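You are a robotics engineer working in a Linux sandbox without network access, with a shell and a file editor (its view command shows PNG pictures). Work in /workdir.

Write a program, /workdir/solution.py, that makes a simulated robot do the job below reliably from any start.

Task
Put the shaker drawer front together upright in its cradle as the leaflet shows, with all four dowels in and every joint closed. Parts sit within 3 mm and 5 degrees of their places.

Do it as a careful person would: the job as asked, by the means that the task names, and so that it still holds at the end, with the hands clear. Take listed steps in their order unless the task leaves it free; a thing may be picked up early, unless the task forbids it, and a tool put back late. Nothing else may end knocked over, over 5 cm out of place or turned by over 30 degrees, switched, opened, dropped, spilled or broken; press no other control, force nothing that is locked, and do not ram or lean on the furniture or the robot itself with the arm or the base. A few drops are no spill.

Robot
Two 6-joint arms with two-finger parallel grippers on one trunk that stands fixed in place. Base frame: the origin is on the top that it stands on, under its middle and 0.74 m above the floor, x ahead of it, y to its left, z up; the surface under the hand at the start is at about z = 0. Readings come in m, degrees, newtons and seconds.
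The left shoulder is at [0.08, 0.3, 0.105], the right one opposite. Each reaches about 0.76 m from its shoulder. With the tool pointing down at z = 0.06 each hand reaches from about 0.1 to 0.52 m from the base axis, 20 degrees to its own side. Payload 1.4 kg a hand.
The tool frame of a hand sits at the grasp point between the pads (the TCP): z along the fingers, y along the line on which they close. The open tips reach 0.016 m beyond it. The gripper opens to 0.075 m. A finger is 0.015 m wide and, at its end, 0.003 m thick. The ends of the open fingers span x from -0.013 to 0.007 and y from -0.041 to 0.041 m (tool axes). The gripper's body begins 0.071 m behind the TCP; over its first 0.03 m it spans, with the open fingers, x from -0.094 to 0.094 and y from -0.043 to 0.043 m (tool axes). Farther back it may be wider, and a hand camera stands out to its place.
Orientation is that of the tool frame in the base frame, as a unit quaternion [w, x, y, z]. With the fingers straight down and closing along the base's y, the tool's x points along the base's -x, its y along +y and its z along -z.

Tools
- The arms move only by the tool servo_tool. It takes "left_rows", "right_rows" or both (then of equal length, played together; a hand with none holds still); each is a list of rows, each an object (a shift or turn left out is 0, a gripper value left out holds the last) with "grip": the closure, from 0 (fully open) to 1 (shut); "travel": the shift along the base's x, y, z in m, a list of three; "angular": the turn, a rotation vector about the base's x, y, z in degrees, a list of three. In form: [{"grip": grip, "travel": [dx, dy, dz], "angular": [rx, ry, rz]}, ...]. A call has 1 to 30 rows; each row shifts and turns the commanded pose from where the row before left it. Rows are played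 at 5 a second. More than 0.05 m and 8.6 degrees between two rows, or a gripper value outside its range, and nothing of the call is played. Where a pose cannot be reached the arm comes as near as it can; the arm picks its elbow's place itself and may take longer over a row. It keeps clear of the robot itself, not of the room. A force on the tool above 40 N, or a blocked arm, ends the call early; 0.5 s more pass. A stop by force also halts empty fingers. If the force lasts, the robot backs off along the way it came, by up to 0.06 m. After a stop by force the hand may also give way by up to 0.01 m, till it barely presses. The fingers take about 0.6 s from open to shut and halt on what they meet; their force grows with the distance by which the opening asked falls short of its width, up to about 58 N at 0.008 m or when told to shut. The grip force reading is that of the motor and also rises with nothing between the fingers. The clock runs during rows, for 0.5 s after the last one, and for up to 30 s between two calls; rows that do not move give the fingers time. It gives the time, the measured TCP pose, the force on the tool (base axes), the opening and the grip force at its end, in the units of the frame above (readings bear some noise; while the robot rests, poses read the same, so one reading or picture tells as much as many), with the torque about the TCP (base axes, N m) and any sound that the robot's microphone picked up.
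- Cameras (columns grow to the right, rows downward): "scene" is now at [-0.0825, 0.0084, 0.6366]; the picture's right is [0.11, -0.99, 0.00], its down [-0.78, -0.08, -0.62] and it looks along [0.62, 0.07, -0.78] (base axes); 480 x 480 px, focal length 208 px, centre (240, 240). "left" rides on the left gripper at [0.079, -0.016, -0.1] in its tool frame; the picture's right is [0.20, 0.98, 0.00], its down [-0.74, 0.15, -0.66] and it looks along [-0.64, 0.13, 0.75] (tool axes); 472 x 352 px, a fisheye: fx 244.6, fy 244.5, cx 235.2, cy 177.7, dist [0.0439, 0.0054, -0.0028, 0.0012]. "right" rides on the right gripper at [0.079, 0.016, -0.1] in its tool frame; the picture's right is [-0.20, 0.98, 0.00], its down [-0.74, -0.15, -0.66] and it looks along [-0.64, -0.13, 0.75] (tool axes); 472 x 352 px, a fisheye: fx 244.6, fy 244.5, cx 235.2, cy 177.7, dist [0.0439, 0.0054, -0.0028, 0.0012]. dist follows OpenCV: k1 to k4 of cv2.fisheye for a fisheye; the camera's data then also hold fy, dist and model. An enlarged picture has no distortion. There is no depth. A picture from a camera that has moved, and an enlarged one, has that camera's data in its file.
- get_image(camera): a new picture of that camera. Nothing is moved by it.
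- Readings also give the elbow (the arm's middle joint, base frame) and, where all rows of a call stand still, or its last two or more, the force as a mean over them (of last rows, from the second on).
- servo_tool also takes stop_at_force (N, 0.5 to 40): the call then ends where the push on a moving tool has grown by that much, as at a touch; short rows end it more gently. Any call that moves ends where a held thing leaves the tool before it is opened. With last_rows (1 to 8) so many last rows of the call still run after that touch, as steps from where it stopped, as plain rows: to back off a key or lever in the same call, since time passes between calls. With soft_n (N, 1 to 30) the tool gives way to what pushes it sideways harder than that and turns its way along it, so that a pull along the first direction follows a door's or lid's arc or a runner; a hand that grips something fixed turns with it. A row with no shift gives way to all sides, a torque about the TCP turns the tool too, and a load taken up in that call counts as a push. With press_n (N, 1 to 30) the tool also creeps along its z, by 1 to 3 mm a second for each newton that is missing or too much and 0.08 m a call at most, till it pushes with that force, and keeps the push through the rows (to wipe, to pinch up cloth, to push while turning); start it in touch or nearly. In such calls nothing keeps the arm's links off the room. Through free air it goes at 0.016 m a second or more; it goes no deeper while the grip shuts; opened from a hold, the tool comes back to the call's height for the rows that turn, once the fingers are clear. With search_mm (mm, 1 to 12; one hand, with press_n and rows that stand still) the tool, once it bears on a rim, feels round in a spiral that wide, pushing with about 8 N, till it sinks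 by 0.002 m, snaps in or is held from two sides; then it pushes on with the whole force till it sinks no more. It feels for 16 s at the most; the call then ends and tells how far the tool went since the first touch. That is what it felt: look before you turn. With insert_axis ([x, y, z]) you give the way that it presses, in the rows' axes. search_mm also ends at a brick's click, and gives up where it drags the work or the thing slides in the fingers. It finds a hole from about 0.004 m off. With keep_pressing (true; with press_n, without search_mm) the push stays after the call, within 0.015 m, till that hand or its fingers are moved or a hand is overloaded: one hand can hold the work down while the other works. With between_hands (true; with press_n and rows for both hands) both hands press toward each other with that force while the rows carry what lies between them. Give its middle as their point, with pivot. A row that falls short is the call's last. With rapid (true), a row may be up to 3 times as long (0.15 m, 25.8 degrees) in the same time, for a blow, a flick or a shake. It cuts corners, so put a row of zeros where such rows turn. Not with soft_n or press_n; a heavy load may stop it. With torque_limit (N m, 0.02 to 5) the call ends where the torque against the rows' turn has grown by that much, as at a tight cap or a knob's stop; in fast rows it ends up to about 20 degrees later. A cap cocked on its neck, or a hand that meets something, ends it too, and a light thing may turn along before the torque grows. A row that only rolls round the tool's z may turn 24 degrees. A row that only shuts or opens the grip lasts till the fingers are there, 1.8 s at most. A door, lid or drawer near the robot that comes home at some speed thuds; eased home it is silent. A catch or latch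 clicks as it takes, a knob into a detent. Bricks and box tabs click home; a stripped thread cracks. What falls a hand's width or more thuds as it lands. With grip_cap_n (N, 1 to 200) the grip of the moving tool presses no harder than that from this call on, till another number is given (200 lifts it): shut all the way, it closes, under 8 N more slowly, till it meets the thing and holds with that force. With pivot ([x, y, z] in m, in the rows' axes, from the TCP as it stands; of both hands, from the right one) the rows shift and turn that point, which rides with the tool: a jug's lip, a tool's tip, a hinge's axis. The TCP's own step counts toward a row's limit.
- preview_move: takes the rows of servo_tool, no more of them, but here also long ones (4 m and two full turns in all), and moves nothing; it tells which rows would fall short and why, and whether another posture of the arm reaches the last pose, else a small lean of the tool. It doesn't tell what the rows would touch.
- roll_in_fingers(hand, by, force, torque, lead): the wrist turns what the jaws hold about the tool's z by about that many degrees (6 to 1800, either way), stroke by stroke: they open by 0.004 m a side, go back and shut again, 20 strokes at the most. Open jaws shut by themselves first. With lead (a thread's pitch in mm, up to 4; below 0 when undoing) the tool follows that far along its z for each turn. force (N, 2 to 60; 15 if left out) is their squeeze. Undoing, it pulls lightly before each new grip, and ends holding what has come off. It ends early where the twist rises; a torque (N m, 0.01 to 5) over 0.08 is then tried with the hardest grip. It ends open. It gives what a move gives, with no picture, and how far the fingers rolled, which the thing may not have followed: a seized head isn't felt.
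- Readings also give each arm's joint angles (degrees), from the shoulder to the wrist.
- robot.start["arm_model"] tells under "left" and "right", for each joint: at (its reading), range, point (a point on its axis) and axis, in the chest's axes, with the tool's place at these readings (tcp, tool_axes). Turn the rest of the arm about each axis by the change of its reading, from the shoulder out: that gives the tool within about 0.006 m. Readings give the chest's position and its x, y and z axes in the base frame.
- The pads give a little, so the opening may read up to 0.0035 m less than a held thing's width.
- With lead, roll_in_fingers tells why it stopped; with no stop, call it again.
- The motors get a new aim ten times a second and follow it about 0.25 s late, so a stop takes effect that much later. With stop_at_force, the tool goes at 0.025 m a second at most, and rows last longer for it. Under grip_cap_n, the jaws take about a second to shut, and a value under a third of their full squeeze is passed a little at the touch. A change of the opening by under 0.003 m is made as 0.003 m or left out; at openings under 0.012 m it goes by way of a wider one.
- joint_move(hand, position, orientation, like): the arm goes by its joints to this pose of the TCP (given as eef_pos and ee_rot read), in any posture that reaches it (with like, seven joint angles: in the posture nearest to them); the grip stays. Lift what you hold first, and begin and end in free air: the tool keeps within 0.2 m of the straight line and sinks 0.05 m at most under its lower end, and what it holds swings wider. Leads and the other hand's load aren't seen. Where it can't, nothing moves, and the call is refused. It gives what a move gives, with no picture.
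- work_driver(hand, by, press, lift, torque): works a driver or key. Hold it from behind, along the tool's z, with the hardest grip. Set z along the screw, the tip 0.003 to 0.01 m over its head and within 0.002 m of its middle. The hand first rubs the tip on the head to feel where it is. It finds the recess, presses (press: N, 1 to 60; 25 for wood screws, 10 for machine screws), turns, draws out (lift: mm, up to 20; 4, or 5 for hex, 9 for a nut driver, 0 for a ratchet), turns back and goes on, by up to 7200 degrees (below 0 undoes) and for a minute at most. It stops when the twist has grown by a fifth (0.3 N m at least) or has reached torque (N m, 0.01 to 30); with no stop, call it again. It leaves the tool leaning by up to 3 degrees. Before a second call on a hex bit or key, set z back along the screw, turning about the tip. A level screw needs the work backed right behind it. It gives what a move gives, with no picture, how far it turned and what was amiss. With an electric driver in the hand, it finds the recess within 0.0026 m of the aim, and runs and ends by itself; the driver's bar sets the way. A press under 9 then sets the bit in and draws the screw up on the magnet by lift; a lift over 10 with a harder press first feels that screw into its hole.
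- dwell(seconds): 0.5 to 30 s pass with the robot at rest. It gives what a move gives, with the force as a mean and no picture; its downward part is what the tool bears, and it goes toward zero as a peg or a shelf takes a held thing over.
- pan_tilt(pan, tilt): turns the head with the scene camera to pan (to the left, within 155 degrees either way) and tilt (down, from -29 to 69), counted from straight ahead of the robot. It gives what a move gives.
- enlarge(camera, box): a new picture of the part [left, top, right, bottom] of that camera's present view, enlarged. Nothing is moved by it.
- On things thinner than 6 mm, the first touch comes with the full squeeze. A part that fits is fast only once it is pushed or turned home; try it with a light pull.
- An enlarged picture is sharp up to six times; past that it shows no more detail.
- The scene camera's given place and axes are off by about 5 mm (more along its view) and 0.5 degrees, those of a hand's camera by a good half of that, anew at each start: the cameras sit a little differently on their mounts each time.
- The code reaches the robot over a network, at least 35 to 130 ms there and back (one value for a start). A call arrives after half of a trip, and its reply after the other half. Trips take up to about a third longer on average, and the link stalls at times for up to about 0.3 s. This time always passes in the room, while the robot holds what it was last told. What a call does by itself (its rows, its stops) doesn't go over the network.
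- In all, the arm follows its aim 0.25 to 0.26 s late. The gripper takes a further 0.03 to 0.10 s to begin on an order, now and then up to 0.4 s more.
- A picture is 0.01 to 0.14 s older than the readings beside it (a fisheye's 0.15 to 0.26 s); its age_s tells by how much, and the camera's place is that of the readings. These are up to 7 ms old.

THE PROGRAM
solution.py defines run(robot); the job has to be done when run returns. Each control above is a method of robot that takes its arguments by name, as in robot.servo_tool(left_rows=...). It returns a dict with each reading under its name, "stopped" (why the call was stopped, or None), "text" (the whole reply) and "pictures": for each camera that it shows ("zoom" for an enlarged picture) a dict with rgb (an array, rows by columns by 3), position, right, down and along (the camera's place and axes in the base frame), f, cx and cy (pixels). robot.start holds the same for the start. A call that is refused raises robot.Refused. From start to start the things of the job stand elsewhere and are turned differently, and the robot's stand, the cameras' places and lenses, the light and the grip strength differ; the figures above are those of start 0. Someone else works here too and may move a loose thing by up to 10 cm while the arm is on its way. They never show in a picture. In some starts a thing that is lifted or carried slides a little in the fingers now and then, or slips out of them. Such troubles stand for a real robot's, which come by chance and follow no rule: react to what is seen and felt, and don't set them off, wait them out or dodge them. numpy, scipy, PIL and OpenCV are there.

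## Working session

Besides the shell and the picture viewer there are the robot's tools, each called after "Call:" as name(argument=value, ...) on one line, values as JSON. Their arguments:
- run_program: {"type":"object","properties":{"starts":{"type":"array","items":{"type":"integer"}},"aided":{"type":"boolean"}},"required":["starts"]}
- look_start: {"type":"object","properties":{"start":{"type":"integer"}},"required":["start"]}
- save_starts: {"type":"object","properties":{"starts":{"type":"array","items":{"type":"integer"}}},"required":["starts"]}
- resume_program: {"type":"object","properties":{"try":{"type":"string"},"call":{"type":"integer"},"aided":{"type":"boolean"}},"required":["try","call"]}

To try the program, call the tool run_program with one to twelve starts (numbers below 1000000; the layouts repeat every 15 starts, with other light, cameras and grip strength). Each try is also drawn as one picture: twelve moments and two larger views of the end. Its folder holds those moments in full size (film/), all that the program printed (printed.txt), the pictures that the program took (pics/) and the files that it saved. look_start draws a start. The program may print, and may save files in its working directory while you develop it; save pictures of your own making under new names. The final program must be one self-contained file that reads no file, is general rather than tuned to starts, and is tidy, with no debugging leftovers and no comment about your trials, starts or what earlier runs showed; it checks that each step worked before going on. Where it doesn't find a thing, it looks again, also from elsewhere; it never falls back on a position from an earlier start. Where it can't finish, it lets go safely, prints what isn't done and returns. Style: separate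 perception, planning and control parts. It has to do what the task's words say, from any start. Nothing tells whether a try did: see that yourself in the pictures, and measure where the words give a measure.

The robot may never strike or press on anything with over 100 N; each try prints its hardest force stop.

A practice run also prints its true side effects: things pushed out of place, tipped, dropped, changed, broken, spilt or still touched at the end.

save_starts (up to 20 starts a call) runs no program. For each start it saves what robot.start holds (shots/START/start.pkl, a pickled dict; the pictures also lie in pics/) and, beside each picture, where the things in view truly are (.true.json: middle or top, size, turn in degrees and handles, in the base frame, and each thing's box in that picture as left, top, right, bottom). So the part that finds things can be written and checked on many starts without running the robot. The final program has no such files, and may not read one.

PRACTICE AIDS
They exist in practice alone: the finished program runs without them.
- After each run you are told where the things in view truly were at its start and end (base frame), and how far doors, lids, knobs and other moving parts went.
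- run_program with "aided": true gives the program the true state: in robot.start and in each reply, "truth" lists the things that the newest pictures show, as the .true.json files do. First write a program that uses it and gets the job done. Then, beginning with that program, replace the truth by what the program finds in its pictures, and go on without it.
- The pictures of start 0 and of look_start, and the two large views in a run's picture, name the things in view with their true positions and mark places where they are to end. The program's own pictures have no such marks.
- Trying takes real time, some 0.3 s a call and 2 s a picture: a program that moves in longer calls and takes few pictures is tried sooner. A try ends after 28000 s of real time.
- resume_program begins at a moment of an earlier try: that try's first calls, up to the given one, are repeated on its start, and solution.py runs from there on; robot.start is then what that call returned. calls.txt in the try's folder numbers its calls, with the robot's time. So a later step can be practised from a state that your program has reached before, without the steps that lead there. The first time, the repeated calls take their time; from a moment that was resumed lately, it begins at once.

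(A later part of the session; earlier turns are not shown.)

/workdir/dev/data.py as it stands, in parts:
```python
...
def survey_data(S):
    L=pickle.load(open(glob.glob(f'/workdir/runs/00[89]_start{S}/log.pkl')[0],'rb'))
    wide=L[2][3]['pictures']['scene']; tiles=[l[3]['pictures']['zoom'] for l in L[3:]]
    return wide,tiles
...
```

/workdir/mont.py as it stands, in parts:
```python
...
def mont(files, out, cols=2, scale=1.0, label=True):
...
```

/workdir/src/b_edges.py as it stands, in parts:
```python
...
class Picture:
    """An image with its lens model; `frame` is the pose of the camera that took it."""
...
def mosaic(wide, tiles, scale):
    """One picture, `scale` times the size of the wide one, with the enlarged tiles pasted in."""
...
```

```bash
cd /workdir && cat src/a_geometry.py
```

```text
"""Assembles a shaker drawer front upright in its cradle.

The file has four parts: geometry (poses, part drawings, arm kinematics), perception (finding and
measuring parts in pictures), planning (grasps and free paths) and control (moves and job steps).
"""
import itertools
import math

import cv2
import numpy as np
from scipy import ndimage
from scipy.spatial import ConvexHull, cKDTree
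from scipy.spatial.transform import Rotation

MM = 0.001
DEG = math.pi / 180
HANDS = ("left", "right")
UP = np.array([0.0, 0.0, 1.0])


# ======================================================================================
# Geometry: poses
# ======================================================================================

def unit(v):
    return v / np.linalg.norm(v, axis=-1, keepdims=True)


def rotation(vector):
    x, y, z = vector
    angle = math.sqrt(x * x + y * y + z * z)
    if angle < 1e-12:
        return np.eye(3)
    k = np.array([[0, -z, y], [z, 0, -x], [-y, x, 0]]) / angle
    return np.eye(3) + math.sin(angle) * k + (1 - math.cos(angle)) * (k @ k)


def rotation_vector(R):
    return Rotation.from_matrix(R).as_rotvec()


def pose(R=None, p=None):
    T = np.eye(4)
    if R is not None:
        T[:3, :3] = R
    if p is not None:
        T[:3, 3] = p
    return T


def shift(x=0.0, y=0.0, z=0.0):
    return pose(None, (x, y, z))


def turn(x=0.0, y=0.0, z=0.0):
    return pose(rotation((x, y, z)))


def inverse(T):
    return pose(T[:3, :3].T, -T[:3, :3].T @ T[:3, 3])


def transform(T, points):
    return np.asarray(points) @ T[:3, :3].T + T[:3, 3]


def nudged(T, step):
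    """T moved by a (shift, rotation vector) step that is given in its own axes."""
    return T @ pose(rotation(step[3:]), step[:3])


def step_between(A, B):
    """The step for which nudged(A, step) is B."""
    D = inverse(A) @ B
    return np.r_[D[:3, 3], rotation_vector(D[:3, :3])]


def blend(A, B, share):
    return nudged(A, step_between(A, B) * share)


def heading(T):
    return math.atan2(T[1, 0], T[0, 0])


def lean(T):
    """Angle between the z axis of T and the vertical."""
    return math.acos(min(1.0, max(-1.0, T[2, 2])))


def flat_pose(x, y, yaw, z=0.0):
    return shift(x, y, z) @ turn(z=yaw)


# ======================================================================================
# Geometry: solids and the drawings of the parts (drawn in mm, kept in m)
# ======================================================================================

class Solid:
    """A convex piece of one material: its corners, face planes and edges."""

    def __init__(self, corners, material):
        corners = np.asarray(corners, float)
        hull = ConvexHull(corners)
        _, first, face_of = np.unique(np.round(hull.equations * [1, 1, 1, 100], 4) + 0.0, axis=0,
                                      return_index=True, return_inverse=True)
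        self.material = material
        self.corners = corners[hull.vertices]
        self.triangles = corners[hull.simplices]
        self.planes = hull.equations[first]
        ends, normals = [], []
        for i, (triangle, neighbours) in enumerate(zip(hull.simplices, hull.neighbors)):
            for k, j in enumerate(neighbours):
                if j > i and face_of[i] != face_of[j]:
                    ends.append(corners[np.delete(triangle, k)])
                    normals.append([hull.equations[i, :3], hull.equations[j, :3]])
        self.edges = np.array(ends)
        self.edge_normals = np.array(normals)
        self.centre = (self.corners.min(0) + self.corners.max(0)) / 2
        self.half = self.corners.max(0) - self.centre
        self.radius = np.linalg.norm(self.corners - self.centre, axis=1).max()


class Shape:
    """Convex solids, and the rims of the holes that are bored in them."""

    def __init__(self, solids, rims=()):
        self.solids = solids
        self.corners = np.vstack([s.corners for s in solids])
        self.low, self.high = self.corners.min(0), self.corners.max(0)
        self.material = solids[0].material
        self.edges = np.concatenate([s.edges for s in solids] + [r[0] for r in rims])
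        self.edge_normals = np.concatenate([s.edge_normals for s in solids] + [r[1] for r in rims])
        self.is_rim = np.arange(len(self.edges)) >= sum(len(s.edges) for s in solids)
        self._skins = {}

    def skin(self, spacing):
        """Points all over the surface, about `spacing` apart."""
        if spacing not in self._skins:
            points = [self.corners]
            for a, b, c in np.concatenate([s.triangles for s in self.solids]):
                n = math.ceil(2 * max(np.linalg.norm(v) for v in (b - a, c - a, c - b)) / spacing)
                u, v = np.array([(i, j) for i in range(n + 1) for j in range(n + 1 - i)]).T[..., None] / n
                points.append(a + u * (b - a) + v * (c - a))
            points = np.vstack(points)
            tree, taken, kept = cKDTree(points), np.zeros(len(points), bool), []
            for i, point in enumerate(points):
                if not taken[i]:
                    kept.append(point)
                    taken[tree.query_ball_point(point, 0.75 * spacing)] = True
            self._skins[spacing] = np.array(kept)
        return self._skins[spacing]


def box_corners(xs, ys, zs):
    return np.array(list(itertools.product(xs, ys, zs)), float) * MM


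def box(xs, ys, zs, material):
    return Solid(box_corners(xs, ys, zs), material)


def loft(material, *layers):
    """The convex solid through rectangular layers, each given as (xs, ys, zs)."""
    return Solid(np.vstack([box_corners(*layer) for layer in layers]), material)


def ring(x, y, z, radius, count=20):
    a = np.arange(count) * 2 * math.pi / count
    return np.c_[x + radius * np.cos(a), y + radius * np.sin(a), np.full(count, z)] * MM


def hole_rim(x, z, facing, groove=0.0):
    points = ring(x, 0, z, 5.06, 24)
    edges = np.stack([points, np.roll(points, -1, 0)], 1)
    edges = edges[np.abs(edges.mean(1)[:, 1]) > groove * MM]
    inward = unit(np.array([x, 0, z]) * MM - edges.mean(1))
    return edges, np.stack([np.tile([0, 0, facing], (len(edges), 1)), inward], 1)


def tenon(x0, x1, end):
    return loft("wood", ((x0, x1), (-2.9, 2.9), (end * 45, end * 52)),
                ((x0 + 0.9, x1 - 0.9), (-2.0, 2.0), (end * 53,)))


SIDES = (-1, 1)
CRADLE_FLOOR = 11.8


def draw_cradle():
    solids = [box((-215, 215), (-40, 40), (0, CRADLE_FLOOR), "brown")]
    for e in SIDES:
        solids += [loft("brown", ((e * 85, e * 155), (f * 9.9, f * 27.8), (CRADLE_FLOOR, 29.6)),
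                        ((e * 85, e * 155), (f * 12.9, f * 27.8), (33.6,))) for f in SIDES]
        solids.append(loft("brown", ((e * 190.8, e * 208.8), (-25, 25), (CRADLE_FLOOR, 29.6)),
                           ((e * 193.8, e * 208.8), (-25, 25), (33.6,))))
    return Shape(solids)


def draw_rail():
    lips = [box((-190, 190), (f * 3.3, f * 9.5), (16, 25), "wood") for f in SIDES]
    return Shape([box((-190, 190), (-9.5, 9.5), (-25, 16), "wood")] + lips,
                 [hole_rim(e * 165, 25, 1, groove=3.6) for e in SIDES])


def draw_stile():
    lips = [box((16, 25), (f * 3.3, f * 9.5), (-45, 45), "wood") for f in SIDES]
    tenons = [tenon(x0, x1, e) for e in SIDES for x0, x1 in ((-25, -7.5), (7.5, 15.5))]
    return Shape([box((-25, 16), (-9.5, 9.5), (-45, 45), "wood")] + lips + tenons,
                 [hole_rim(0, e * 45, e) for e in SIDES])


def draw_muntin():
    lips = [box((e * 11, e * 20), (f * 3.3, f * 9.5), (-45, 45), "wood") for e in SIDES for f in SIDES]
    return Shape([box((-11, 11), (-9.5, 9.5), (-45, 45), "wood")] + lips + [tenon(-10.3, 10.3, e) for e in SIDES])


def draw_finger(side):
    """One finger, with its pad on y = 0."""
    knee = [(3.2, 0, -16), (3.2, 7.1, -16), (-30, 0, -16), (-28, 6, -16)]
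    tip = [(3.2, 0, 10.5), (2.8, 2.6, 10.8), (-8, 0, 10.5), (-8, 2.6, 10.8)]
    root = [(4.5, 2.5, -52), (5, 22.5, -52), (-58, 2, -52), (-58, 22.5, -52)]
    return Shape([Solid(np.array(corners) * [1, side, 1] * MM, "robot") for corners in (tip + knee, knee + root)]
                 + [loft("robot", ((-62, 5), (side * 2.5, side * 22.5), (-52,)),
                         ((-92, 8), (side * 4, side * 24), (-60, -75)))])


CRADLE, RAIL, STILE, MUNTIN = draw_cradle(), draw_rail(), draw_stile(), draw_muntin()
PANEL = Shape([box((-68.3, 68.3), (-2.9, 2.9), (-53, 53), "panel")])
DOWEL = Shape([Solid(np.vstack([ring(0, 0, e * z, r) for e in SIDES for z, r in ((16.95, 4.76), (19.05, 3.3))]),
                     "dowel")])
STILE_HOLDER = Shape([box((-125, 125), (-35, 35), (0, 19), "brown")])
PANEL_HOLDER = Shape([box((-80, 80), (-65, 65), (0, 25), "brown")])
DOWEL_HOLDER = Shape([box((-80, 80), (-30, 30), (0, 19), "brown")])
LEAFLET = Shape([box((-210, 210), (-2, 2), (-162, 162), "paper")])
FINGERS = {side: draw_finger(side) for side in SIDES}
PALM = Shape([box((-94, 14), (-46, 46), (-95, -71), "robot"), box((-76, -12), (-32, 32), (-200, -95), "robot")])


# ======================================================================================
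# Geometry: the kinematics of an arm
# ======================================================================================

def about(axis, angles):
    """Rotation matrices about the x (0), y (1) or z (2) axis for an array of angles."""
    R = np.zeros(np.shape(angles) + (3, 3))
    i, j = (axis + 1) % 3, (axis + 2) % 3
    R[..., axis, axis] = 1
    R[..., i, i] = R[..., j, j] = np.cos(angles)
    R[..., j, i] = np.sin(angles)
    R[..., i, j] = -R[..., j, i]
    return R


class Chain:
    """Closed-form kinematics. The joints are swing, shoulder, elbow, wrist pitch, wrist yaw and roll."""

    def __init__(self, model, chest):
        points, at = np.array(model["point"]) + chest, np.radians(model["at"])
        roll_axis = unit(np.array(model["axis"][6]))
        wrist = points[6] + roll_axis * ((points[5] - points[6]) @ roll_axis)
        forearm = points[4] - points[3]
        self.base = np.r_[points[0][:2], points[1][2]]
        self.shoulder_offset = np.linalg.norm(points[1] - self.base)
        self.lengths = np.linalg.norm([points[3] - points[1], forearm, wrist - points[4]], axis=1)
        self.elbow_kink = at[1] + at[3] - math.acos(unit(forearm)[2])
        self.tool = np.array(model["tool_axes"]) @ (np.array(model["tcp"]) + chest - wrist) * [1, 0, 1]
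        limits = np.radians(model["range"])[[0, 1, 3, 4, 5, 6]]
        limits[0] = np.array([-1, 1]) * np.abs(limits[0]).min()
        limits[4] -= limits[4].mean()
        self.low, self.high = limits.T

    def joints_at(self, q):
        """Places of the shoulder, the elbow and the two wrist joints."""
        pitch = np.stack([q[..., 1], q[..., 1] + q[..., 2] - self.elbow_kink, q[..., 1:4].sum(-1)], -1)
        start = np.zeros(q.shape[:-1] + (1,))
        out = np.concatenate([start, self.lengths * np.sin(pitch)], -1).cumsum(-1) + self.shoulder_offset
        up = np.concatenate([start, self.lengths * np.cos(pitch)], -1).cumsum(-1)
        return self.base + np.stack([out * np.cos(q[..., :1]), out * np.sin(q[..., :1]), up], -1)

    def forward(self, q):
        R = about(2, q[..., 0]) @ about(1, q[..., 1:4].sum(-1)) @ about(0, -q[..., 4]) @ about(2, q[..., 5])
        T = np.zeros(q.shape[:-1] + (4, 4))
        T[..., :3, :3], T[..., :3, 3], T[..., 3, 3] = R, self.joints_at(q)[..., 3, :] + R @ self.tool, 1
        return T

    def solve(self, T):
        """Joint angles for tool poses; NaN where a pose is out of reach."""
        R = T[..., :3, :3]
        wrist = T[..., :3, 3] - R @ self.tool - self.base
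        swing = np.arctan2(wrist[..., 1], wrist[..., 0])
        local = about(2, -swing) @ R
        pitch = np.arctan2(local[..., 0, 2], local[..., 2, 2]) % (2 * math.pi)
        yaw = np.arcsin(np.clip(local[..., 1, 2], -1, 1))
        roll = np.arctan2(local[..., 1, 0], local[..., 1, 1])
        upper, fore, link = self.lengths
        out = np.hypot(wrist[..., 0], wrist[..., 1]) - self.shoulder_offset - link * np.sin(pitch)
        up = wrist[..., 2] - link * np.cos(pitch)
        cosine = (out ** 2 + up ** 2 - upper ** 2 - fore ** 2) / (2 * upper * fore)
        bend = np.arccos(np.where(np.abs(cosine) < 1, cosine, np.nan))
        shoulder = np.arctan2(out, up) - np.arctan2(fore * np.sin(bend), upper + fore * np.cos(bend))
        elbow = bend + self.elbow_kink
        return np.stack([swing, shoulder, elbow, pitch - shoulder - elbow, yaw, roll], -1)

    def jacobian(self, q):
        """Steps of the tool, in its own axes, per radian of each joint."""
        T = self.forward(q)
        return np.array([step_between(T, moved) for moved in self.forward(q + 1e-5 * np.eye(6))]).T / 1e-5

    def margin(self, q):
        """Angle left to the nearest joint limit or to a stretched or locked posture."""
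        room = np.minimum(q - self.low, self.high - q).min(-1)
        room = np.minimum(room, (q[..., 2] - self.elbow_kink - 12 * DEG) / 2)
        return np.nan_to_num(np.minimum(room, 80 * DEG - np.abs(q[..., 4])), nan=-1.0)
```

```bash
cd /workdir && cat dev/data.py dev/feas.py dev/feas2.py dev/t_search.py dev/viz.py dev/lg.py dev/ex.py solution.py; cat mont.py .gitignore
```

```text
import sys; sys.path[:0]=['/workdir/dev','/workdir/src','/workdir']
from c_search import *
import pickle,time,json,glob
from mont import mont
LEAN=shift(z=.1325)@turn(x=-36*DEG)
def truth(S):
    d={}
    for f in glob.glob(f'/workdir/shots/*/pics/*.true.json'):
        if int(f.split('/')[3])%15==S%15:
            for x in json.load(open(f))['things']: d.setdefault((x['name'],round(x['centre'][0]*50+.013),round(x['centre'][1]*50+.013)),x)
    return list(d.values())
def survey_data(S):
    L=pickle.load(open(glob.glob(f'/workdir/runs/00[89]_start{S}/log.pkl')[0],'rb'))
    wide=L[2][3]['pictures']['scene']; tiles=[l[3]['pictures']['zoom'] for l in L[3:]]
    return wide,tiles
SH={'grooved rail':RAIL,'middle muntin':MUNTIN,'end stile':STILE,'inset panel':PANEL,'wooden dowel':DOWEL,'dowel holder':DOWEL_HOLDER,'panel holder':PANEL_HOLDER,'stile holder':STILE_HOLDER,'leaflet':LEAFLET}
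def true_bodies(S):
    B=[]
    for x in truth(S):
        c=x['centre']; T=flat_pose(c[0],c[1],x['yaw']*DEG,0 if 'holder' in x['name'] or x['name']=='leaflet' else c[2])
        if x['name']=='leaflet': T=T@LEAN
        if x['tilt']>170: T=T@turn(x=np.pi)
        B.append(Body(x['name'],SH[x['name']],Frame(T)))
    return B
from data import *
from d_space import *
found=pickle.load(open('/workdir/dev/search.pkl','rb'))
st=pickle.load(open('/workdir/shots/1/start.pkl','rb'))
CH={h:Chain(st['arm_model'][h],np.array([0,0,.105])) for h in HANDS}
CAM={'left':np.array([.079,-.016,-.1]),'right':np.array([.079,.016,-.1])}
def G(x,z,psi,th): return shift(x*MM,0,z*MM)@turn(z=psi*DEG)@turn(y=np.pi-th*DEG)
TH=np.arange(-20,76,5)
def cands(sh):
    if sh is RAIL: c=[(x,z,p,t,19) for x in range(-80,81,20) for z in (13,) for p in(0,180) for t in TH]
    if sh is DOWEL: c=[(0,14,p,t,10) for p in range(0,360,10) for t in TH]
    if sh is STILE: c=[(0,30,p,t,19) for p in(0,180) for t in TH]+[(0,30,p,t,50) for p in(90,270) for t in TH]
    if sh is MUNTIN: c=[(0,30,p,t,19) for p in(0,180) for t in TH]+[(0,30,p,t,40) for p in(90,270) for t in TH]
    if sh is PANEL: c=[(x,40,p,t,6) for x in (-40,-20,0,20,40) for p in(0,180) for t in TH]
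    return np.array(c),np.array([G(*k[:4]) for k in c])
def world(S):
    B=true_bodies(S); C=found[S,'cradle']; C=flat_pose(C[0,3],C[1,3],-np.pi/2)
    if not any(b.shape is LEAFLET for b in B): B.append(Body('leaflet',LEAFLET,Frame(found[S,'leaflet'])))
    B.append(Body('cradle',CRADLE,Frame(C))); B.append(Body('pole',POLE,Frame(shift(-.1))))
    return B,C
def study(B,C,part,Qs,lift,pre,table):
    c,Gs=cands(part.shape); res=[]
    P=part.T
    if P[2,2]<0: Gs=turn(x=np.pi)@Gs
    for h in HANDS:
        ch=CH[h]; o='right' if h=='left' else 'left'
        obs=[b for b in B if b is not part]+[Body('foot',ARM_FOOT,Frame(pose(None,CH[o].base*[1,1,0])))]
        okp={};
        for Q in Qs:
            Ts=np.stack([P@Gs,shift(z=lift)@P@Gs,Q@Gs,shift(z=pre)@Q@Gs],1); q=ch.solve(Ts); m=ch.margin(q)
            for i in np.flatnonzero(m.min(1)>3*DEG):
                sp=Space(ch,tool_spheres(c[i,4]*MM+.014,CAM[h]),obs,table); g=sp.clearance(q[i]).min()
                if g>.002: res.append((h[0],int(c[i,0]),int(c[i,2]),int(c[i,3]),int(m[i].min()/DEG),int(g*1000)))
                if part.shape is DOWEL and len(res)>400: break
    return res
def show(r):
    if not r: return 'NONE'
    o=''
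    for h in 'lr':
        x=[a for a in r if a[0]==h]
        if x: b=min(x,key=lambda a:abs(a[3]-5)+abs(a[1])/4-min(a[4],10)); o+=f'{h}:n{len(x)} x{b[1]} psi{b[2]} th{b[3]} m{b[4]} g{b[5]} '
    return o
if __name__=='__main__':
  for S in map(int,sys.argv[1:]):
    B,C=world(S); table=np.array([[-.2,C[1,3]-.65],[.72,C[1,3]+.59]]); F=CRADLE_FLOOR*MM; Z=turn(z=np.pi)
    rails=sorted([b for b in B if b.shape is RAIL],key=lambda b:-b.T[2,2]); get=lambda sh:sorted([b for b in B if b.shape is sh],key=lambda b:-b.T[1,3])
    dw=get(DOWEL); stl=get(STILE); pn=sorted(get(PANEL),key=lambda b:b.T[0,3]); print('==',S,C[:2,3].round(2),len(dw))
    while len(dw)<4: dw.append(Body('d',DOWEL,Frame(dw[0].T)))
    def do(n,p,Qs,lift,pre):
        print('  ',n,show(study(B,C,p,[C@Q for Q in Qs],lift,pre,table))); p.frame.T=C@Qs[0]
    rot=lambda T:[T@turn(z=a*DEG) for a in range(0,360,30)]
    do('rail',rails[0],[shift(z=F+.025),shift(z=F+.025)@Z],.04,.035)
    do('dowL',dw[0],rot(shift(-.165,0,F+.05)),.03,.03); do('dowR',dw[2],rot(shift(.165,0,F+.05)),.03,.03)
    do('stiL',stl[0],[shift(-.165,0,F+.095)],.025,.035); do('stiR',stl[1],[shift(.165,0,F+.095)@Z],.025,.035)
    do('munt',get(MUNTIN)[0],[shift(0,0,F+.095),shift(0,0,F+.095)@Z],.025,.025)
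    do('panL',pn[0],[shift(-.08,0,F+.094),shift(-.08,0,F+.094)@Z],.035,.115); do('panR',pn[1],[shift(.08,0,F+.094),shift(.08,0,F+.094)@Z],.035,.115)
    do('dowL',dw[1],rot(shift(-.165,0,F+.14)),.03,.035); do('dowR',dw[3],rot(shift(.165,0,F+.14)),.03,.035)
    X=turn(x=np.pi); do('top',rails[1],[shift(z=F+.165)@X,shift(z=F+.165)@Z@X],.04,.03)
from feas import *
TH=np.arange(-30,111,5)
pts=[(x,40) for x in(-55,-30,0,30,55)]+[(-56,z) for z in(20,0,-20)]
def gs(psi): return np.array([[turn(z=psi*DEG)@G(x,z,0,t) for t in TH] for x,z in pts])
def ok(h,poses,obs,table,psi,mm=2):
    ch=CH[h]; q=ch.solve(np.stack([P@gs(psi) for P in poses],2)); m=ch.margin(q).min(2)/DEG
    sp=Space(ch,tool_spheres(.02,CAM[h]),obs,table); o=m>mm
    for i,j in zip(*np.nonzero(o)): o[i,j]=sp.clearance(q[i,j]).min()>.002
    return o,m
def rng(o): 
    s=''
    for k,(x,z) in enumerate(pts):
        if o[k].any(): s+=f'({x},{z}):{TH[o[k]].min()}..{TH[o[k]].max()} '
    return s
for S in range(15):
    B,C=world(S); table=np.array([[-.2,C[1,3]-.65],[.72,C[1,3]+.59]]); F=CRADLE_FLOOR*MM; Z=turn(z=np.pi)
    pn=sorted([b for b in B if b.shape is PANEL],key=lambda b:b.T[0,3]); print('==',S,C[:2,3].round(2))
    obs=[b for b in B if b.shape not in(RAIL,STILE,MUNTIN)]
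    for p in pn:
        obs=[b for b in obs if b is not p]
        for psi in(0,180):
            o,m=ok('right',[p.T,shift(z=.025)@p.T],obs,table,psi)
            if o.any() or psi: print('  pick',p.T[:2,3].round(2),int(heading(p.T)/DEG),psi,rng(o) or f'best margin {m.max():.1f}')
    if S in(0,3,7,13):
      obs+=[Body('',sh,Frame(C@T)) for sh,T in((RAIL,shift(z=F+.025)),(STILE,shift(-.165,0,F+.095)),(STILE,shift(.165,0,F+.095)@Z),(MUNTIN,shift(0,0,F+.095)))]
      for x in(-.08,.08):
        for h in HANDS:
            for psi in(0,180):
              for nm,dz in(('full',0),('part',.07)):
                Q=C@shift(x,0,F+.094); o,m=ok(h,[shift(z=dz)@Q,shift(z=.112)@Q],obs,table,psi)
                if o.any(): print('  place',x,h,psi,nm,rng(o))
import sys; sys.path[:0]=['/workdir/dev','/workdir/src','/workdir']
from c_search import *
import pickle,time,json,glob
from mont import mont
LEAN=shift(z=.1325)@turn(x=-36*DEG)
from data import *
ims=[]; out={}
for S in map(int,sys.argv[1:]):
    p=Picture(mosaic(*survey_data(S),3)); t=time.time()
    M=TableMap(p); tr=truth(S); txt=''
    im=cv2.resize(p.rgb[:,:,::-1],None,fx=2/3,fy=2/3)
    lab=np.stack([M.maps[m]*(m!='paper') for m in MATERIALS],-1)@np.array([[60,140,60],[120,220,240],[30,70,150],[0,140,255],[160,120,120],[255,255,255],[30,30,30]])
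    for n,sh,A,yw in (('leaflet',LEAFLET,LEAN,(-140*DEG,-40*DEG)),('cradle',CRADLE,np.eye(4),(-np.pi,0)),('grooved rail',RAIL,shift(z=.025),(-np.pi,0)),('grooved rail',RAIL,shift(z=.025),(-np.pi,0)),('stile holder',STILE_HOLDER,np.eye(4),(-np.pi,0)),('panel holder',PANEL_HOLDER,np.eye(4),(-np.pi,0)),('dowel holder',DOWEL_HOLDER,np.eye(4),(-np.pi,0))):
        C={'stile holder':[(STILE,shift(-.085,0,.064)),(MUNTIN,shift(0,0,.064)),(STILE,shift(.085,0,.064))],'panel holder':[(PANEL,shift(0,e*.042,.06)) for e in SIDES],'dowel holder':[]}.get(n,[])
        T,m=M.find(sh,A,C,yw); M.explain(sh,T); [M.explain(a,T@b) for a,b in C]; out[S,n]=T
        c=[x for x in tr if x['name']==n]
        if c:
            x=min(c,key=lambda x:np.linalg.norm(np.array(x['centre'][:2])-T[:2,3])); e=f"{np.linalg.norm(np.array(x['centre'][:2])-T[:2,3])*1000:.0f}/{(heading(T)/DEG-x['yaw']+90)%180-90:.0f}"
        else: e=f'{T[0,3]:.3f},{T[1,3]:.3f},{heading(T)/DEG:.0f}'
        txt+=f' {n[:6]} {m:.2f} {e} |'
        cv2.polylines(im,[cv2.convexHull((p.project(transform(T,sh.corners))*2/3).astype(np.int32))],True,(255,0,255),1)
    print(S,f'{time.time()-t:.1f}s',M.table.round(2).ravel(),txt); ims+=[im[160:800],cv2.resize(lab.astype(np.uint8),None,fx=2/3,fy=2/3)[160:800]]
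mont(ims[:12],'/workdir/view/a.png',4,0.5)
pickle.dump(out,open('/workdir/dev/search.pkl','wb'))
import cv2, numpy as np
def draw(pic,outs,scale=2,tag=''):
    im=cv2.resize(pic.rgb[:,:,::-1],None,fx=scale,fy=scale,interpolation=cv2.INTER_CUBIC)
    for o in outs:
        if o.picture is not pic or not len(o.points): continue
        px,_=o.in_picture()
        if hasattr(o,'weight'): m=np.abs(o.misses()); w=o.weight
        else: m=np.zeros(len(px)); w=m
        for p,a,b in zip(px,m,w):
            c=(255,0,255) if b==0 else ((0,255,0) if a<0.7 else (0,0,255))
            cv2.circle(im,tuple((( p*scale-.5)*16).astype(int)),22,c,-1,cv2.LINE_AA,4)
    cv2.putText(im,tag,(3,16),0,0.55,(0,255,255),1)
    return im
import sys,glob,pickle,cv2; sys.path[:0]=['/workdir','/workdir/dev']
from mont import mont
def load(run=None):
    d=sorted(glob.glob('/workdir/runs/*'))[-1] if run is None else glob.glob(f'/workdir/runs/{run:03d}*')[0]
    return pickle.load(open(d+'/log.pkl','rb'))
def ims(L,f): 
    o=[]
    for i,l in enumerate(L):
        if f(l):
            for c,p in l[3]['pictures'].items():
                im=p['rgb'][:,:,::-1].copy(); cv2.putText(im,f'{i} {l[1]}',(3,14),0,0.5,(0,255,255),1); o.append(im)
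    return o
"""exploration helpers"""
import numpy as np, pickle, time, math
from scipy.spatial.transform import Rotation as Rot
def rot(v): return Rot.from_rotvec(v).as_matrix()
def logr(R): return Rot.from_matrix(R).as_rotvec()
def pose(R=None,p=None):
    T=np.eye(4)
    if R is not None: T[:3,:3]=R
    if p is not None: T[:3,3]=p
    return T
def inv(T): return pose(T[:3,:3].T,-T[:3,:3].T@T[:3,3])
def rx(a): return rot([a,0,0])
def ry(a): return rot([0,a,0])
def rz(a): return rot([0,0,a])
D=np.radians
class Kin:
    def __init__(s,model,chest):
        idx=[0,1,3,4,5,6]
        s.at=D(np.array(model['at'])[idx]); s.rng=D(np.array(model['range'])[idx])
        s.pt=np.array(model['point'])[idx]+chest; s.ax=np.array(model['axis'])[idx]; s.ax/=np.linalg.norm(s.ax,axis=1)[:,None]
        U,_,Vt=np.linalg.svd(np.array(model['tool_axes']).T)
        s.T0=pose(U@Vt,np.array(model['tcp'])+chest)
        s.base=s.pt[0][:2]; s.sg=np.sign(s.ax[0][2]); s.zs=s.pt[1][2]
    def frames(s,q):
        T=np.eye(4); out=[]
        for i in range(6):
            R=rot(s.ax[i]*(q[i]-s.at[i])); T=T@pose(R,s.pt[i]-R@s.pt[i]); out.append(T)
        return out
    def fk(s,q): return s.frames(q)[-1]@s.T0
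    def jac(s,q):
        F=s.frames(q); T=F[-1]@s.T0; J=np.zeros((6,6))
        for i in range(6):
            a=F[i][:3,:3]@s.ax[i]; p=F[i][:3,:3]@s.pt[i]+F[i][:3,3]
            J[:3,i]=np.cross(a,T[:3,3]-p); J[3:,i]=a
        return J
    def ik(s,T):
        R=T[:3,:3]; W=T[:3,3]-0.044*R[:,0]-0.1663*R[:,2]
        dx,dy=W[0]-s.base[0],W[1]-s.base[1]; a=math.atan2(dy,dx); r=math.hypot(dx,dy)-0.02
        L=rz(-a)@R; z=L[:,2]
        ph=math.atan2(z[0],z[2])%(2*np.pi); b=math.asin(np.clip(z[1],-1,1))
        M=(ry(ph)@rx(-b)).T@L; c=math.atan2(M[1,0],M[0,0])
        u=r-0.074*math.sin(ph); v=W[2]-s.zs-0.074*math.cos(ph); L1,L2=0.264,0.25224
        ce=(u*u+v*v-L1*L1-L2*L2)/(2*L1*L2)
        if abs(ce)>1: return None
        e=math.acos(ce); q2=math.atan2(u,v)-math.atan2(L2*math.sin(e),L1+L2*math.cos(e)); q3=e+D(13.76)
        return np.array([a*s.sg,q2,q3,ph-q2-q3,np.pi/2-b*s.sg,c*s.sg])
    def margin(s,q):
        if q is None: return -99
        return np.degrees(min((q-s.rng[:,0]).min(),(s.rng[:,1]-q).min()))
def read_pose(r,h):
    w,x,y,z=r[h+'_ee_rot']; return pose(Rot.from_quat([x,y,z,w]).as_matrix(),r[h+'_eef_pos'])
def read_q(r,h): return D(np.array(r[h+'_joint angles'])[[0,1,3,4,5,6]])
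def cam_pose(p): return pose(np.array([p['right'],p['down'],p['along']]).T,p['position'])
def project(p,X):
    T=cam_pose(p); c=(np.atleast_2d(X)-T[:3,3])@T[:3,:3]
    if p.get('model')=='fisheye':
        r=np.hypot(c[:,0],c[:,1]); th=np.arctan2(r,c[:,2]); k=p['dist']
        td=th*(1+k[0]*th**2+k[1]*th**4+k[2]*th**6+k[3]*th**8)
        return np.c_[p['cx']+p['f']*td*c[:,0]/r,p['cy']+p['fy']*td*c[:,1]/r]
    return np.c_[p['cx']+p['f']*c[:,0]/c[:,2],p['cy']+p['f']*c[:,1]/c[:,2]]
class Bot:
    def __init__(s,robot):
        s.r=robot; s.last=robot.start; s.log=[]
        m=robot.start.get('arm_model') or pickle.load(open('/workdir/shots/1/start.pkl','rb'))['arm_model']
        s.kin={h:Kin(m[h],np.array([0,0,0.105])) for h in('left','right')}
        s.cmd={h:read_pose(s.last,h) for h in s.kin}
        s.base={h:pickle.load(open('/workdir/shots/1/start.pkl','rb'))['pictures'][h] for h in s.kin}
        st=pickle.load(open('/workdir/shots/1/start.pkl','rb'))
        s.tc={h:inv(read_pose(st,h))@cam_pose(st['pictures'][h]) for h in s.kin}
    def call(s,name,tag='',**kw):
        r=getattr(s.r,name)(**kw)
        if 'clock' in r: s.last=r
        s.log.append((name,tag,kw,r,{k:v for k,v in s.last.items() if k!='pictures'},{h:T.copy() for h,T in s.cmd.items()}))
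        if r.get('stopped'): print('STOP',name,tag,r['stopped'])
        return r
    def save(s): pickle.dump(s.log,open('log.pkl','wb'))
    def T(s,h): return read_pose(s.last,h)
    def path(s,h,Ts,grip=None,tag='',**kw):
        rows=[]; P=s.cmd[h]
        for T in Ts:
            rows.append({'travel':(T[:3,3]-P[:3,3]).tolist(),'angular':np.degrees(logr(T[:3,:3]@P[:3,:3].T)).tolist()}); P=T
            if grip is not None: rows[-1]['grip']=grip
        for i in range(0,len(rows),30):
            s.cmd[h]=Ts[min(i+29,len(rows)-1)]
            r=s.call('servo_tool',tag,**{h+'_rows':rows[i:i+30]},**kw)
            if r['stopped']: s.cmd[h]=s.T(h); break
        return r
    def line(s,h,T,step=0.02,ang=6,**kw):
        A=s.cmd[h]; w=logr(T[:3,:3]@A[:3,:3].T); d=T[:3,3]-A[:3,3]
        n=max(1,int(np.ceil(max(np.linalg.norm(d)/step,np.degrees(np.linalg.norm(w))/ang))))
        return s.path(h,[pose(rot(w*t)@A[:3,:3],A[:3,3]+d*t) for t in np.arange(1,n+1)/n],**kw)
    def joint(s,h,T,**kw):
        k=s.kin[h]; qa=k.ik(s.cmd[h]); qb=k.ik(T); n=2
        while True:
            Ts=[k.fk(qa+(qb-qa)*t) for t in np.arange(0,n+1)/n]
            if all(np.linalg.norm(a[:3,3]-b[:3,3])<0.035 and np.linalg.norm(logr(a[:3,:3].T@b[:3,:3]))<D(7.5) for a,b in zip(Ts,Ts[1:])): break
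            n+=1
        return s.path(h,Ts[1:-1]+[T],**kw)
    def grip(s,h,g,**kw): return s.call('servo_tool','grip',**{h+'_rows':[{'grip':g}]},**kw)
    def zoom(s,cam,X,half,tag=''):
        if cam=='scene': p=s.scene
        else:
            p=dict(s.base[cam]); T=s.T(cam)@s.tc[cam]; p.update(position=T[:3,3],right=T[:3,0],down=T[:3,1],along=T[:3,2])
        u,v=project(p,X)[0]; H,W=p['rgb'].shape[:2]
        u=np.clip(u,half,W-half); v=np.clip(v,half,H-half)
        return s.call('enlarge',tag,camera=cam,box=[int(u-half),int(v-half),int(u+half),int(v+half)])
def tool(p,yaw,pitch=0,roll=0):
    """yaw: direction (deg) of tool -x (where the camera looks); pitch: fingers lean that way"""
    return pose(rz(D(yaw))@ry(np.pi-D(pitch))@rx(D(roll)),p)
def view_pose(b,h,X,yaw,elev,dist,row=90):
    """tool pose whose camera sees X from direction yaw, looking down by elev, at picture row"""
    X=np.array(X); d=rz(D(yaw))@np.array([np.cos(D(elev)),0,-np.sin(D(elev))])
    a=(177.7-row)/244.6; ray=b.tc[h][:3,:3]@np.array([0,-np.sin(a),np.cos(a)])
    off=np.degrees(np.arctan2(-ray[0],ray[2]))
    T=tool([0,0,0],yaw,90-elev-off); ray=T[:3,:3]@ray
    T[:3,3]=X-ray*dist-T[:3,:3]@b.tc[h][:3,3]
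    return T
import sys; sys.path[:0]=['/workdir/dev','/workdir/src']
from ex import Bot
import ex, pickle
from d_space import *
def run(robot):
    b=Bot(robot); out=[]
    try: go(b,robot,out)
    finally: pickle.dump(out,open('out.pkl','wb'))
def go(b,robot,out):
    C={h:Chain(robot.start['arm_model'][h],np.array(robot.start['chest position'])) for h in HANDS}
    for h in HANDS:
        c=C[h]; q=c.solve(b.cmd[h]); mid=(q+PARKED)/2; mid[0]=q[0]
        b.path(h,list(c.forward(np.vstack([np.linspace(q,mid,15)[1:],np.linspace(mid,PARKED,17)[1:]]))))
    rs=np.random.default_rng(1); h='right'; c=C[h]
    for k,T in enumerate((ex.tool([.36,-.1,.10],30,10),ex.tool([.36,.2,.19],60,55))):
        b.joint(h,T); q0=c.solve(T)
        def rec(tag): out.append((k,tag,c.solve(b.cmd[h]),c.solve(b.T(h)),b.last[h+'_force'],b.last[h+'_ft_torque'],b.last['clock']))
        rec('go')
        for i in range(3): b.call('dwell',seconds=0.5); rec('dwell')
        for i in range(3): b.path(h,[b.cmd[h]]); rec('zero')
        for s in [1]*8+[-1]*10+[1]*6:
            b.path(h,[c.forward(c.solve(b.cmd[h])+s*0.15*DEG)]); rec('ramp')
        for i in range(30):
            b.path(h,[c.forward(q0+rs.normal(0,.5*DEG,6))]); rec('rand')
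        for i in range(3):
            b.line(h,shift(z=.03)@T); rec('up')
            for z in (.02,.015,.01,.007,.004,.002,0): b.line(h,shift(z=z)@T,step=.003); rec('down')
import sys, cv2, numpy as np
def mont(files, out, cols=2, scale=1.0, label=True):
    ims=[cv2.imread(f) if isinstance(f,str) else f for f in files]
    h=max(i.shape[0] for i in ims); w=max(i.shape[1] for i in ims)
    rows=(len(ims)+cols-1)//cols
    H,W=int(h*scale),int(w*scale)
    M=np.zeros((rows*H,cols*W,3),np.uint8)
    for k,i in enumerate(ims):
        j=cv2.resize(i,(int(i.shape[1]*scale),int(i.shape[0]*scale)),interpolation=cv2.INTER_CUBIC if scale>1 else cv2.INTER_AREA)
        if label and isinstance(files[k],str): cv2.putText(j,files[k].split('/')[-1][:-4],(3,14),0,0.45,(0,255,255),1)
        M[(k//cols)*H:(k//cols)*H+j.shape[0],(k%cols)*W:(k%cols)*W+j.shape[1]]=j
    cv2.imwrite(out,M)
if __name__=='__main__':
    mont(sys.argv[4:],sys.argv[1],int(sys.argv[2]),float(sys.argv[3]))
runs/
shots/
view/
pics/
start0/
*.pkl
__pycache__/
.link
```

View /workdir/start0/pics/000_scene.png

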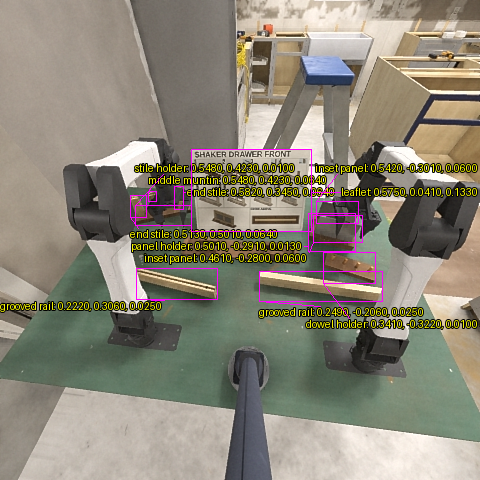

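```bash
cd /workdir && git add -A >/dev/null && git -c user.name=a -c user.email=a@a commit -qm "library" ; cat > dev/t.py <<'E'
from data import *
ims=[]
for S in (1,3):
    p=Picture(mosaic(*survey_data(S),3)); ims.append(p.rgb[300:1150,:,::-1])
mont(ims,'/workdir/view/a.png',1,0.9)
E
cd dev && python t.py; ls ../runs; ls ../runs/007*/ ../runs/007*/pics | head -80; cat ../shots/1/pics/000_scene.true.json | head -60
```

```text
002_start1
003_start1
005_start1
006_start1
007_start1
008_start0
008_start1
008_start2
008_start3
008_start4
008_start5
008_start6
008_start7
009_start10
009_start11
009_start12
009_start13
009_start14
009_start8
009_start9
010_start15
../runs/007_start1/:
calls.txt
film
film.png
log.pkl
pics
printed.txt
solution.py

../runs/007_start1/pics:
000_left.json
000_left.png
000_right.json
000_right.png
000_scene.json
000_scene.png
008_right.json
008_right.png
009_zoom.json
009_zoom.png
012_right.json
012_right.png
013_zoom.json
013_zoom.png
017_right.json
017_right.png
018_zoom.json
018_zoom.png
021_right.json
021_right.png
022_zoom.json
022_zoom.png
025_right.json
025_right.png
026_zoom.json
026_zoom.png
030_zoom.json
030_zoom.png
032_zoom.json
032_zoom.png
035_zoom.json
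035_zoom.png
037_zoom.json
037_zoom.png
039_zoom.json
039_zoom.png
043_zoom.json
043_zoom.png
046_zoom.json
046_zoom.png
048_zoom.json
048_zoom.png
{"time_s": 0.0, "things": [{"name": "grooved rail", "centre": [0.291, 0.389, 0.025], "size": [0.38, 0.019, 0.05], "yaw": -89.0, "tilt": 0, "foot_top_z": [0.0, 0.05], "box": [104, 215, 204, 241]}, {"name": "grooved rail", "centre": [0.168, -0.18, 0.025], "size": [0.38, 0.019, 0.05], "yaw": -90.0, "tilt": 180, "foot_top_z": [0.0, 0.05], "box": [255, 273, 385, 303]}, {"name": "middle muntin", "centre": [0.531, 0.448, 0.064], "size": [0.04, 0.019, 0.106], "yaw": -61.0, "tilt": 0, "foot_top_z": [0.011, 0.117], "box": [142, 155, 161, 179]}, {"name": "end stile", "centre": [0.489, 0.522, 0.064], "size": [0.05, 0.019, 0.106], "yaw": -61.0, "tilt": 0, "foot_top_z": [0.011, 0.117], "box": [119, 160, 136, 185]}, {"name": "inset panel", "centre": [0.472, -0.277, 0.06], "size": [0.137, 0.006, 0.106], "yaw": -92.0, "tilt": 0, "foot_top_z": [0.007, 0.114], "box": [328, 189, 382, 215]}, {"name": "wooden dowel", "centre": [0.303, -0.253, 0.025], "size": [0.01, 0.01, 0.038], "yaw": 0.0, "tilt": 0, "foot_top_z": [0.006, 0.044]}, {"name": "wooden dowel", "centre": [0.303, -0.333, 0.025], "size": [0.01, 0.01, 0.038], "yaw": 0.0, "tilt": 0, "foot_top_z": [0.006, 0.044]}, {"name": "end stile", "centre": [0.572, 0.374, 0.064], "size": [0.05, 0.019, 0.106], "yaw": 119.0, "tilt": 0, "foot_top_z": [0.011, 0.117], "box": [165, 149, 184, 175]}, {"name": "inset panel", "centre": [0.556, -0.28, 0.06], "size": [0.137, 0.006, 0.106], "yaw": -92.0, "tilt": 0, "foot_top_z": [0.007, 0.114], "box": [328, 172, 370, 194]}, {"name": "wooden dowel", "centre": [0.303, -0.293, 0.025], "size": [0.01, 0.01, 0.038], "yaw": 0.0, "tilt": 0, "foot_top_z": [0.006, 0.044]}, {"name":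 "wooden dowel", "centre": [0.303, -0.373, 0.025], "size": [0.01, 0.01, 0.038], "yaw": 0.0, "tilt": 0, "foot_top_z": [0.006, 0.044]}, {"name": "dowel holder", "centre": [0.303, -0.313, 0.01], "size": [0.16, 0.06, 0.019], "yaw": -90.0, "tilt": 0, "foot_top_z": [0.0, 0.019], "box": [335, 244, 393, 271]}, {"name": "panel holder", "centre": [0.514, -0.278, 0.013], "size": [0.16, 0.13, 0.025], "yaw": -92.0, "tilt": 0, "foot_top_z": [0.0, 0.025], "box": [322, 186, 373, 224]}, {"name": "stile holder", "centre": [0.531, 0.448, 0.01], "size": [0.25, 0.07, 0.019], "yaw": -61.0, "tilt": 0, "foot_top_z": [0.0, 0.019], "box": [123, 164, 190, 192]}, {"name": "leaflet", "centre": [0.562, 0.047, 0.133], "size": [0.42, 0.193, 0.265], "yaw": -94.0, "tilt": 0, "foot_top_z": [0.0, 0.265], "box": [199, 102, 339, 215]}]}bash: git: command not found
```

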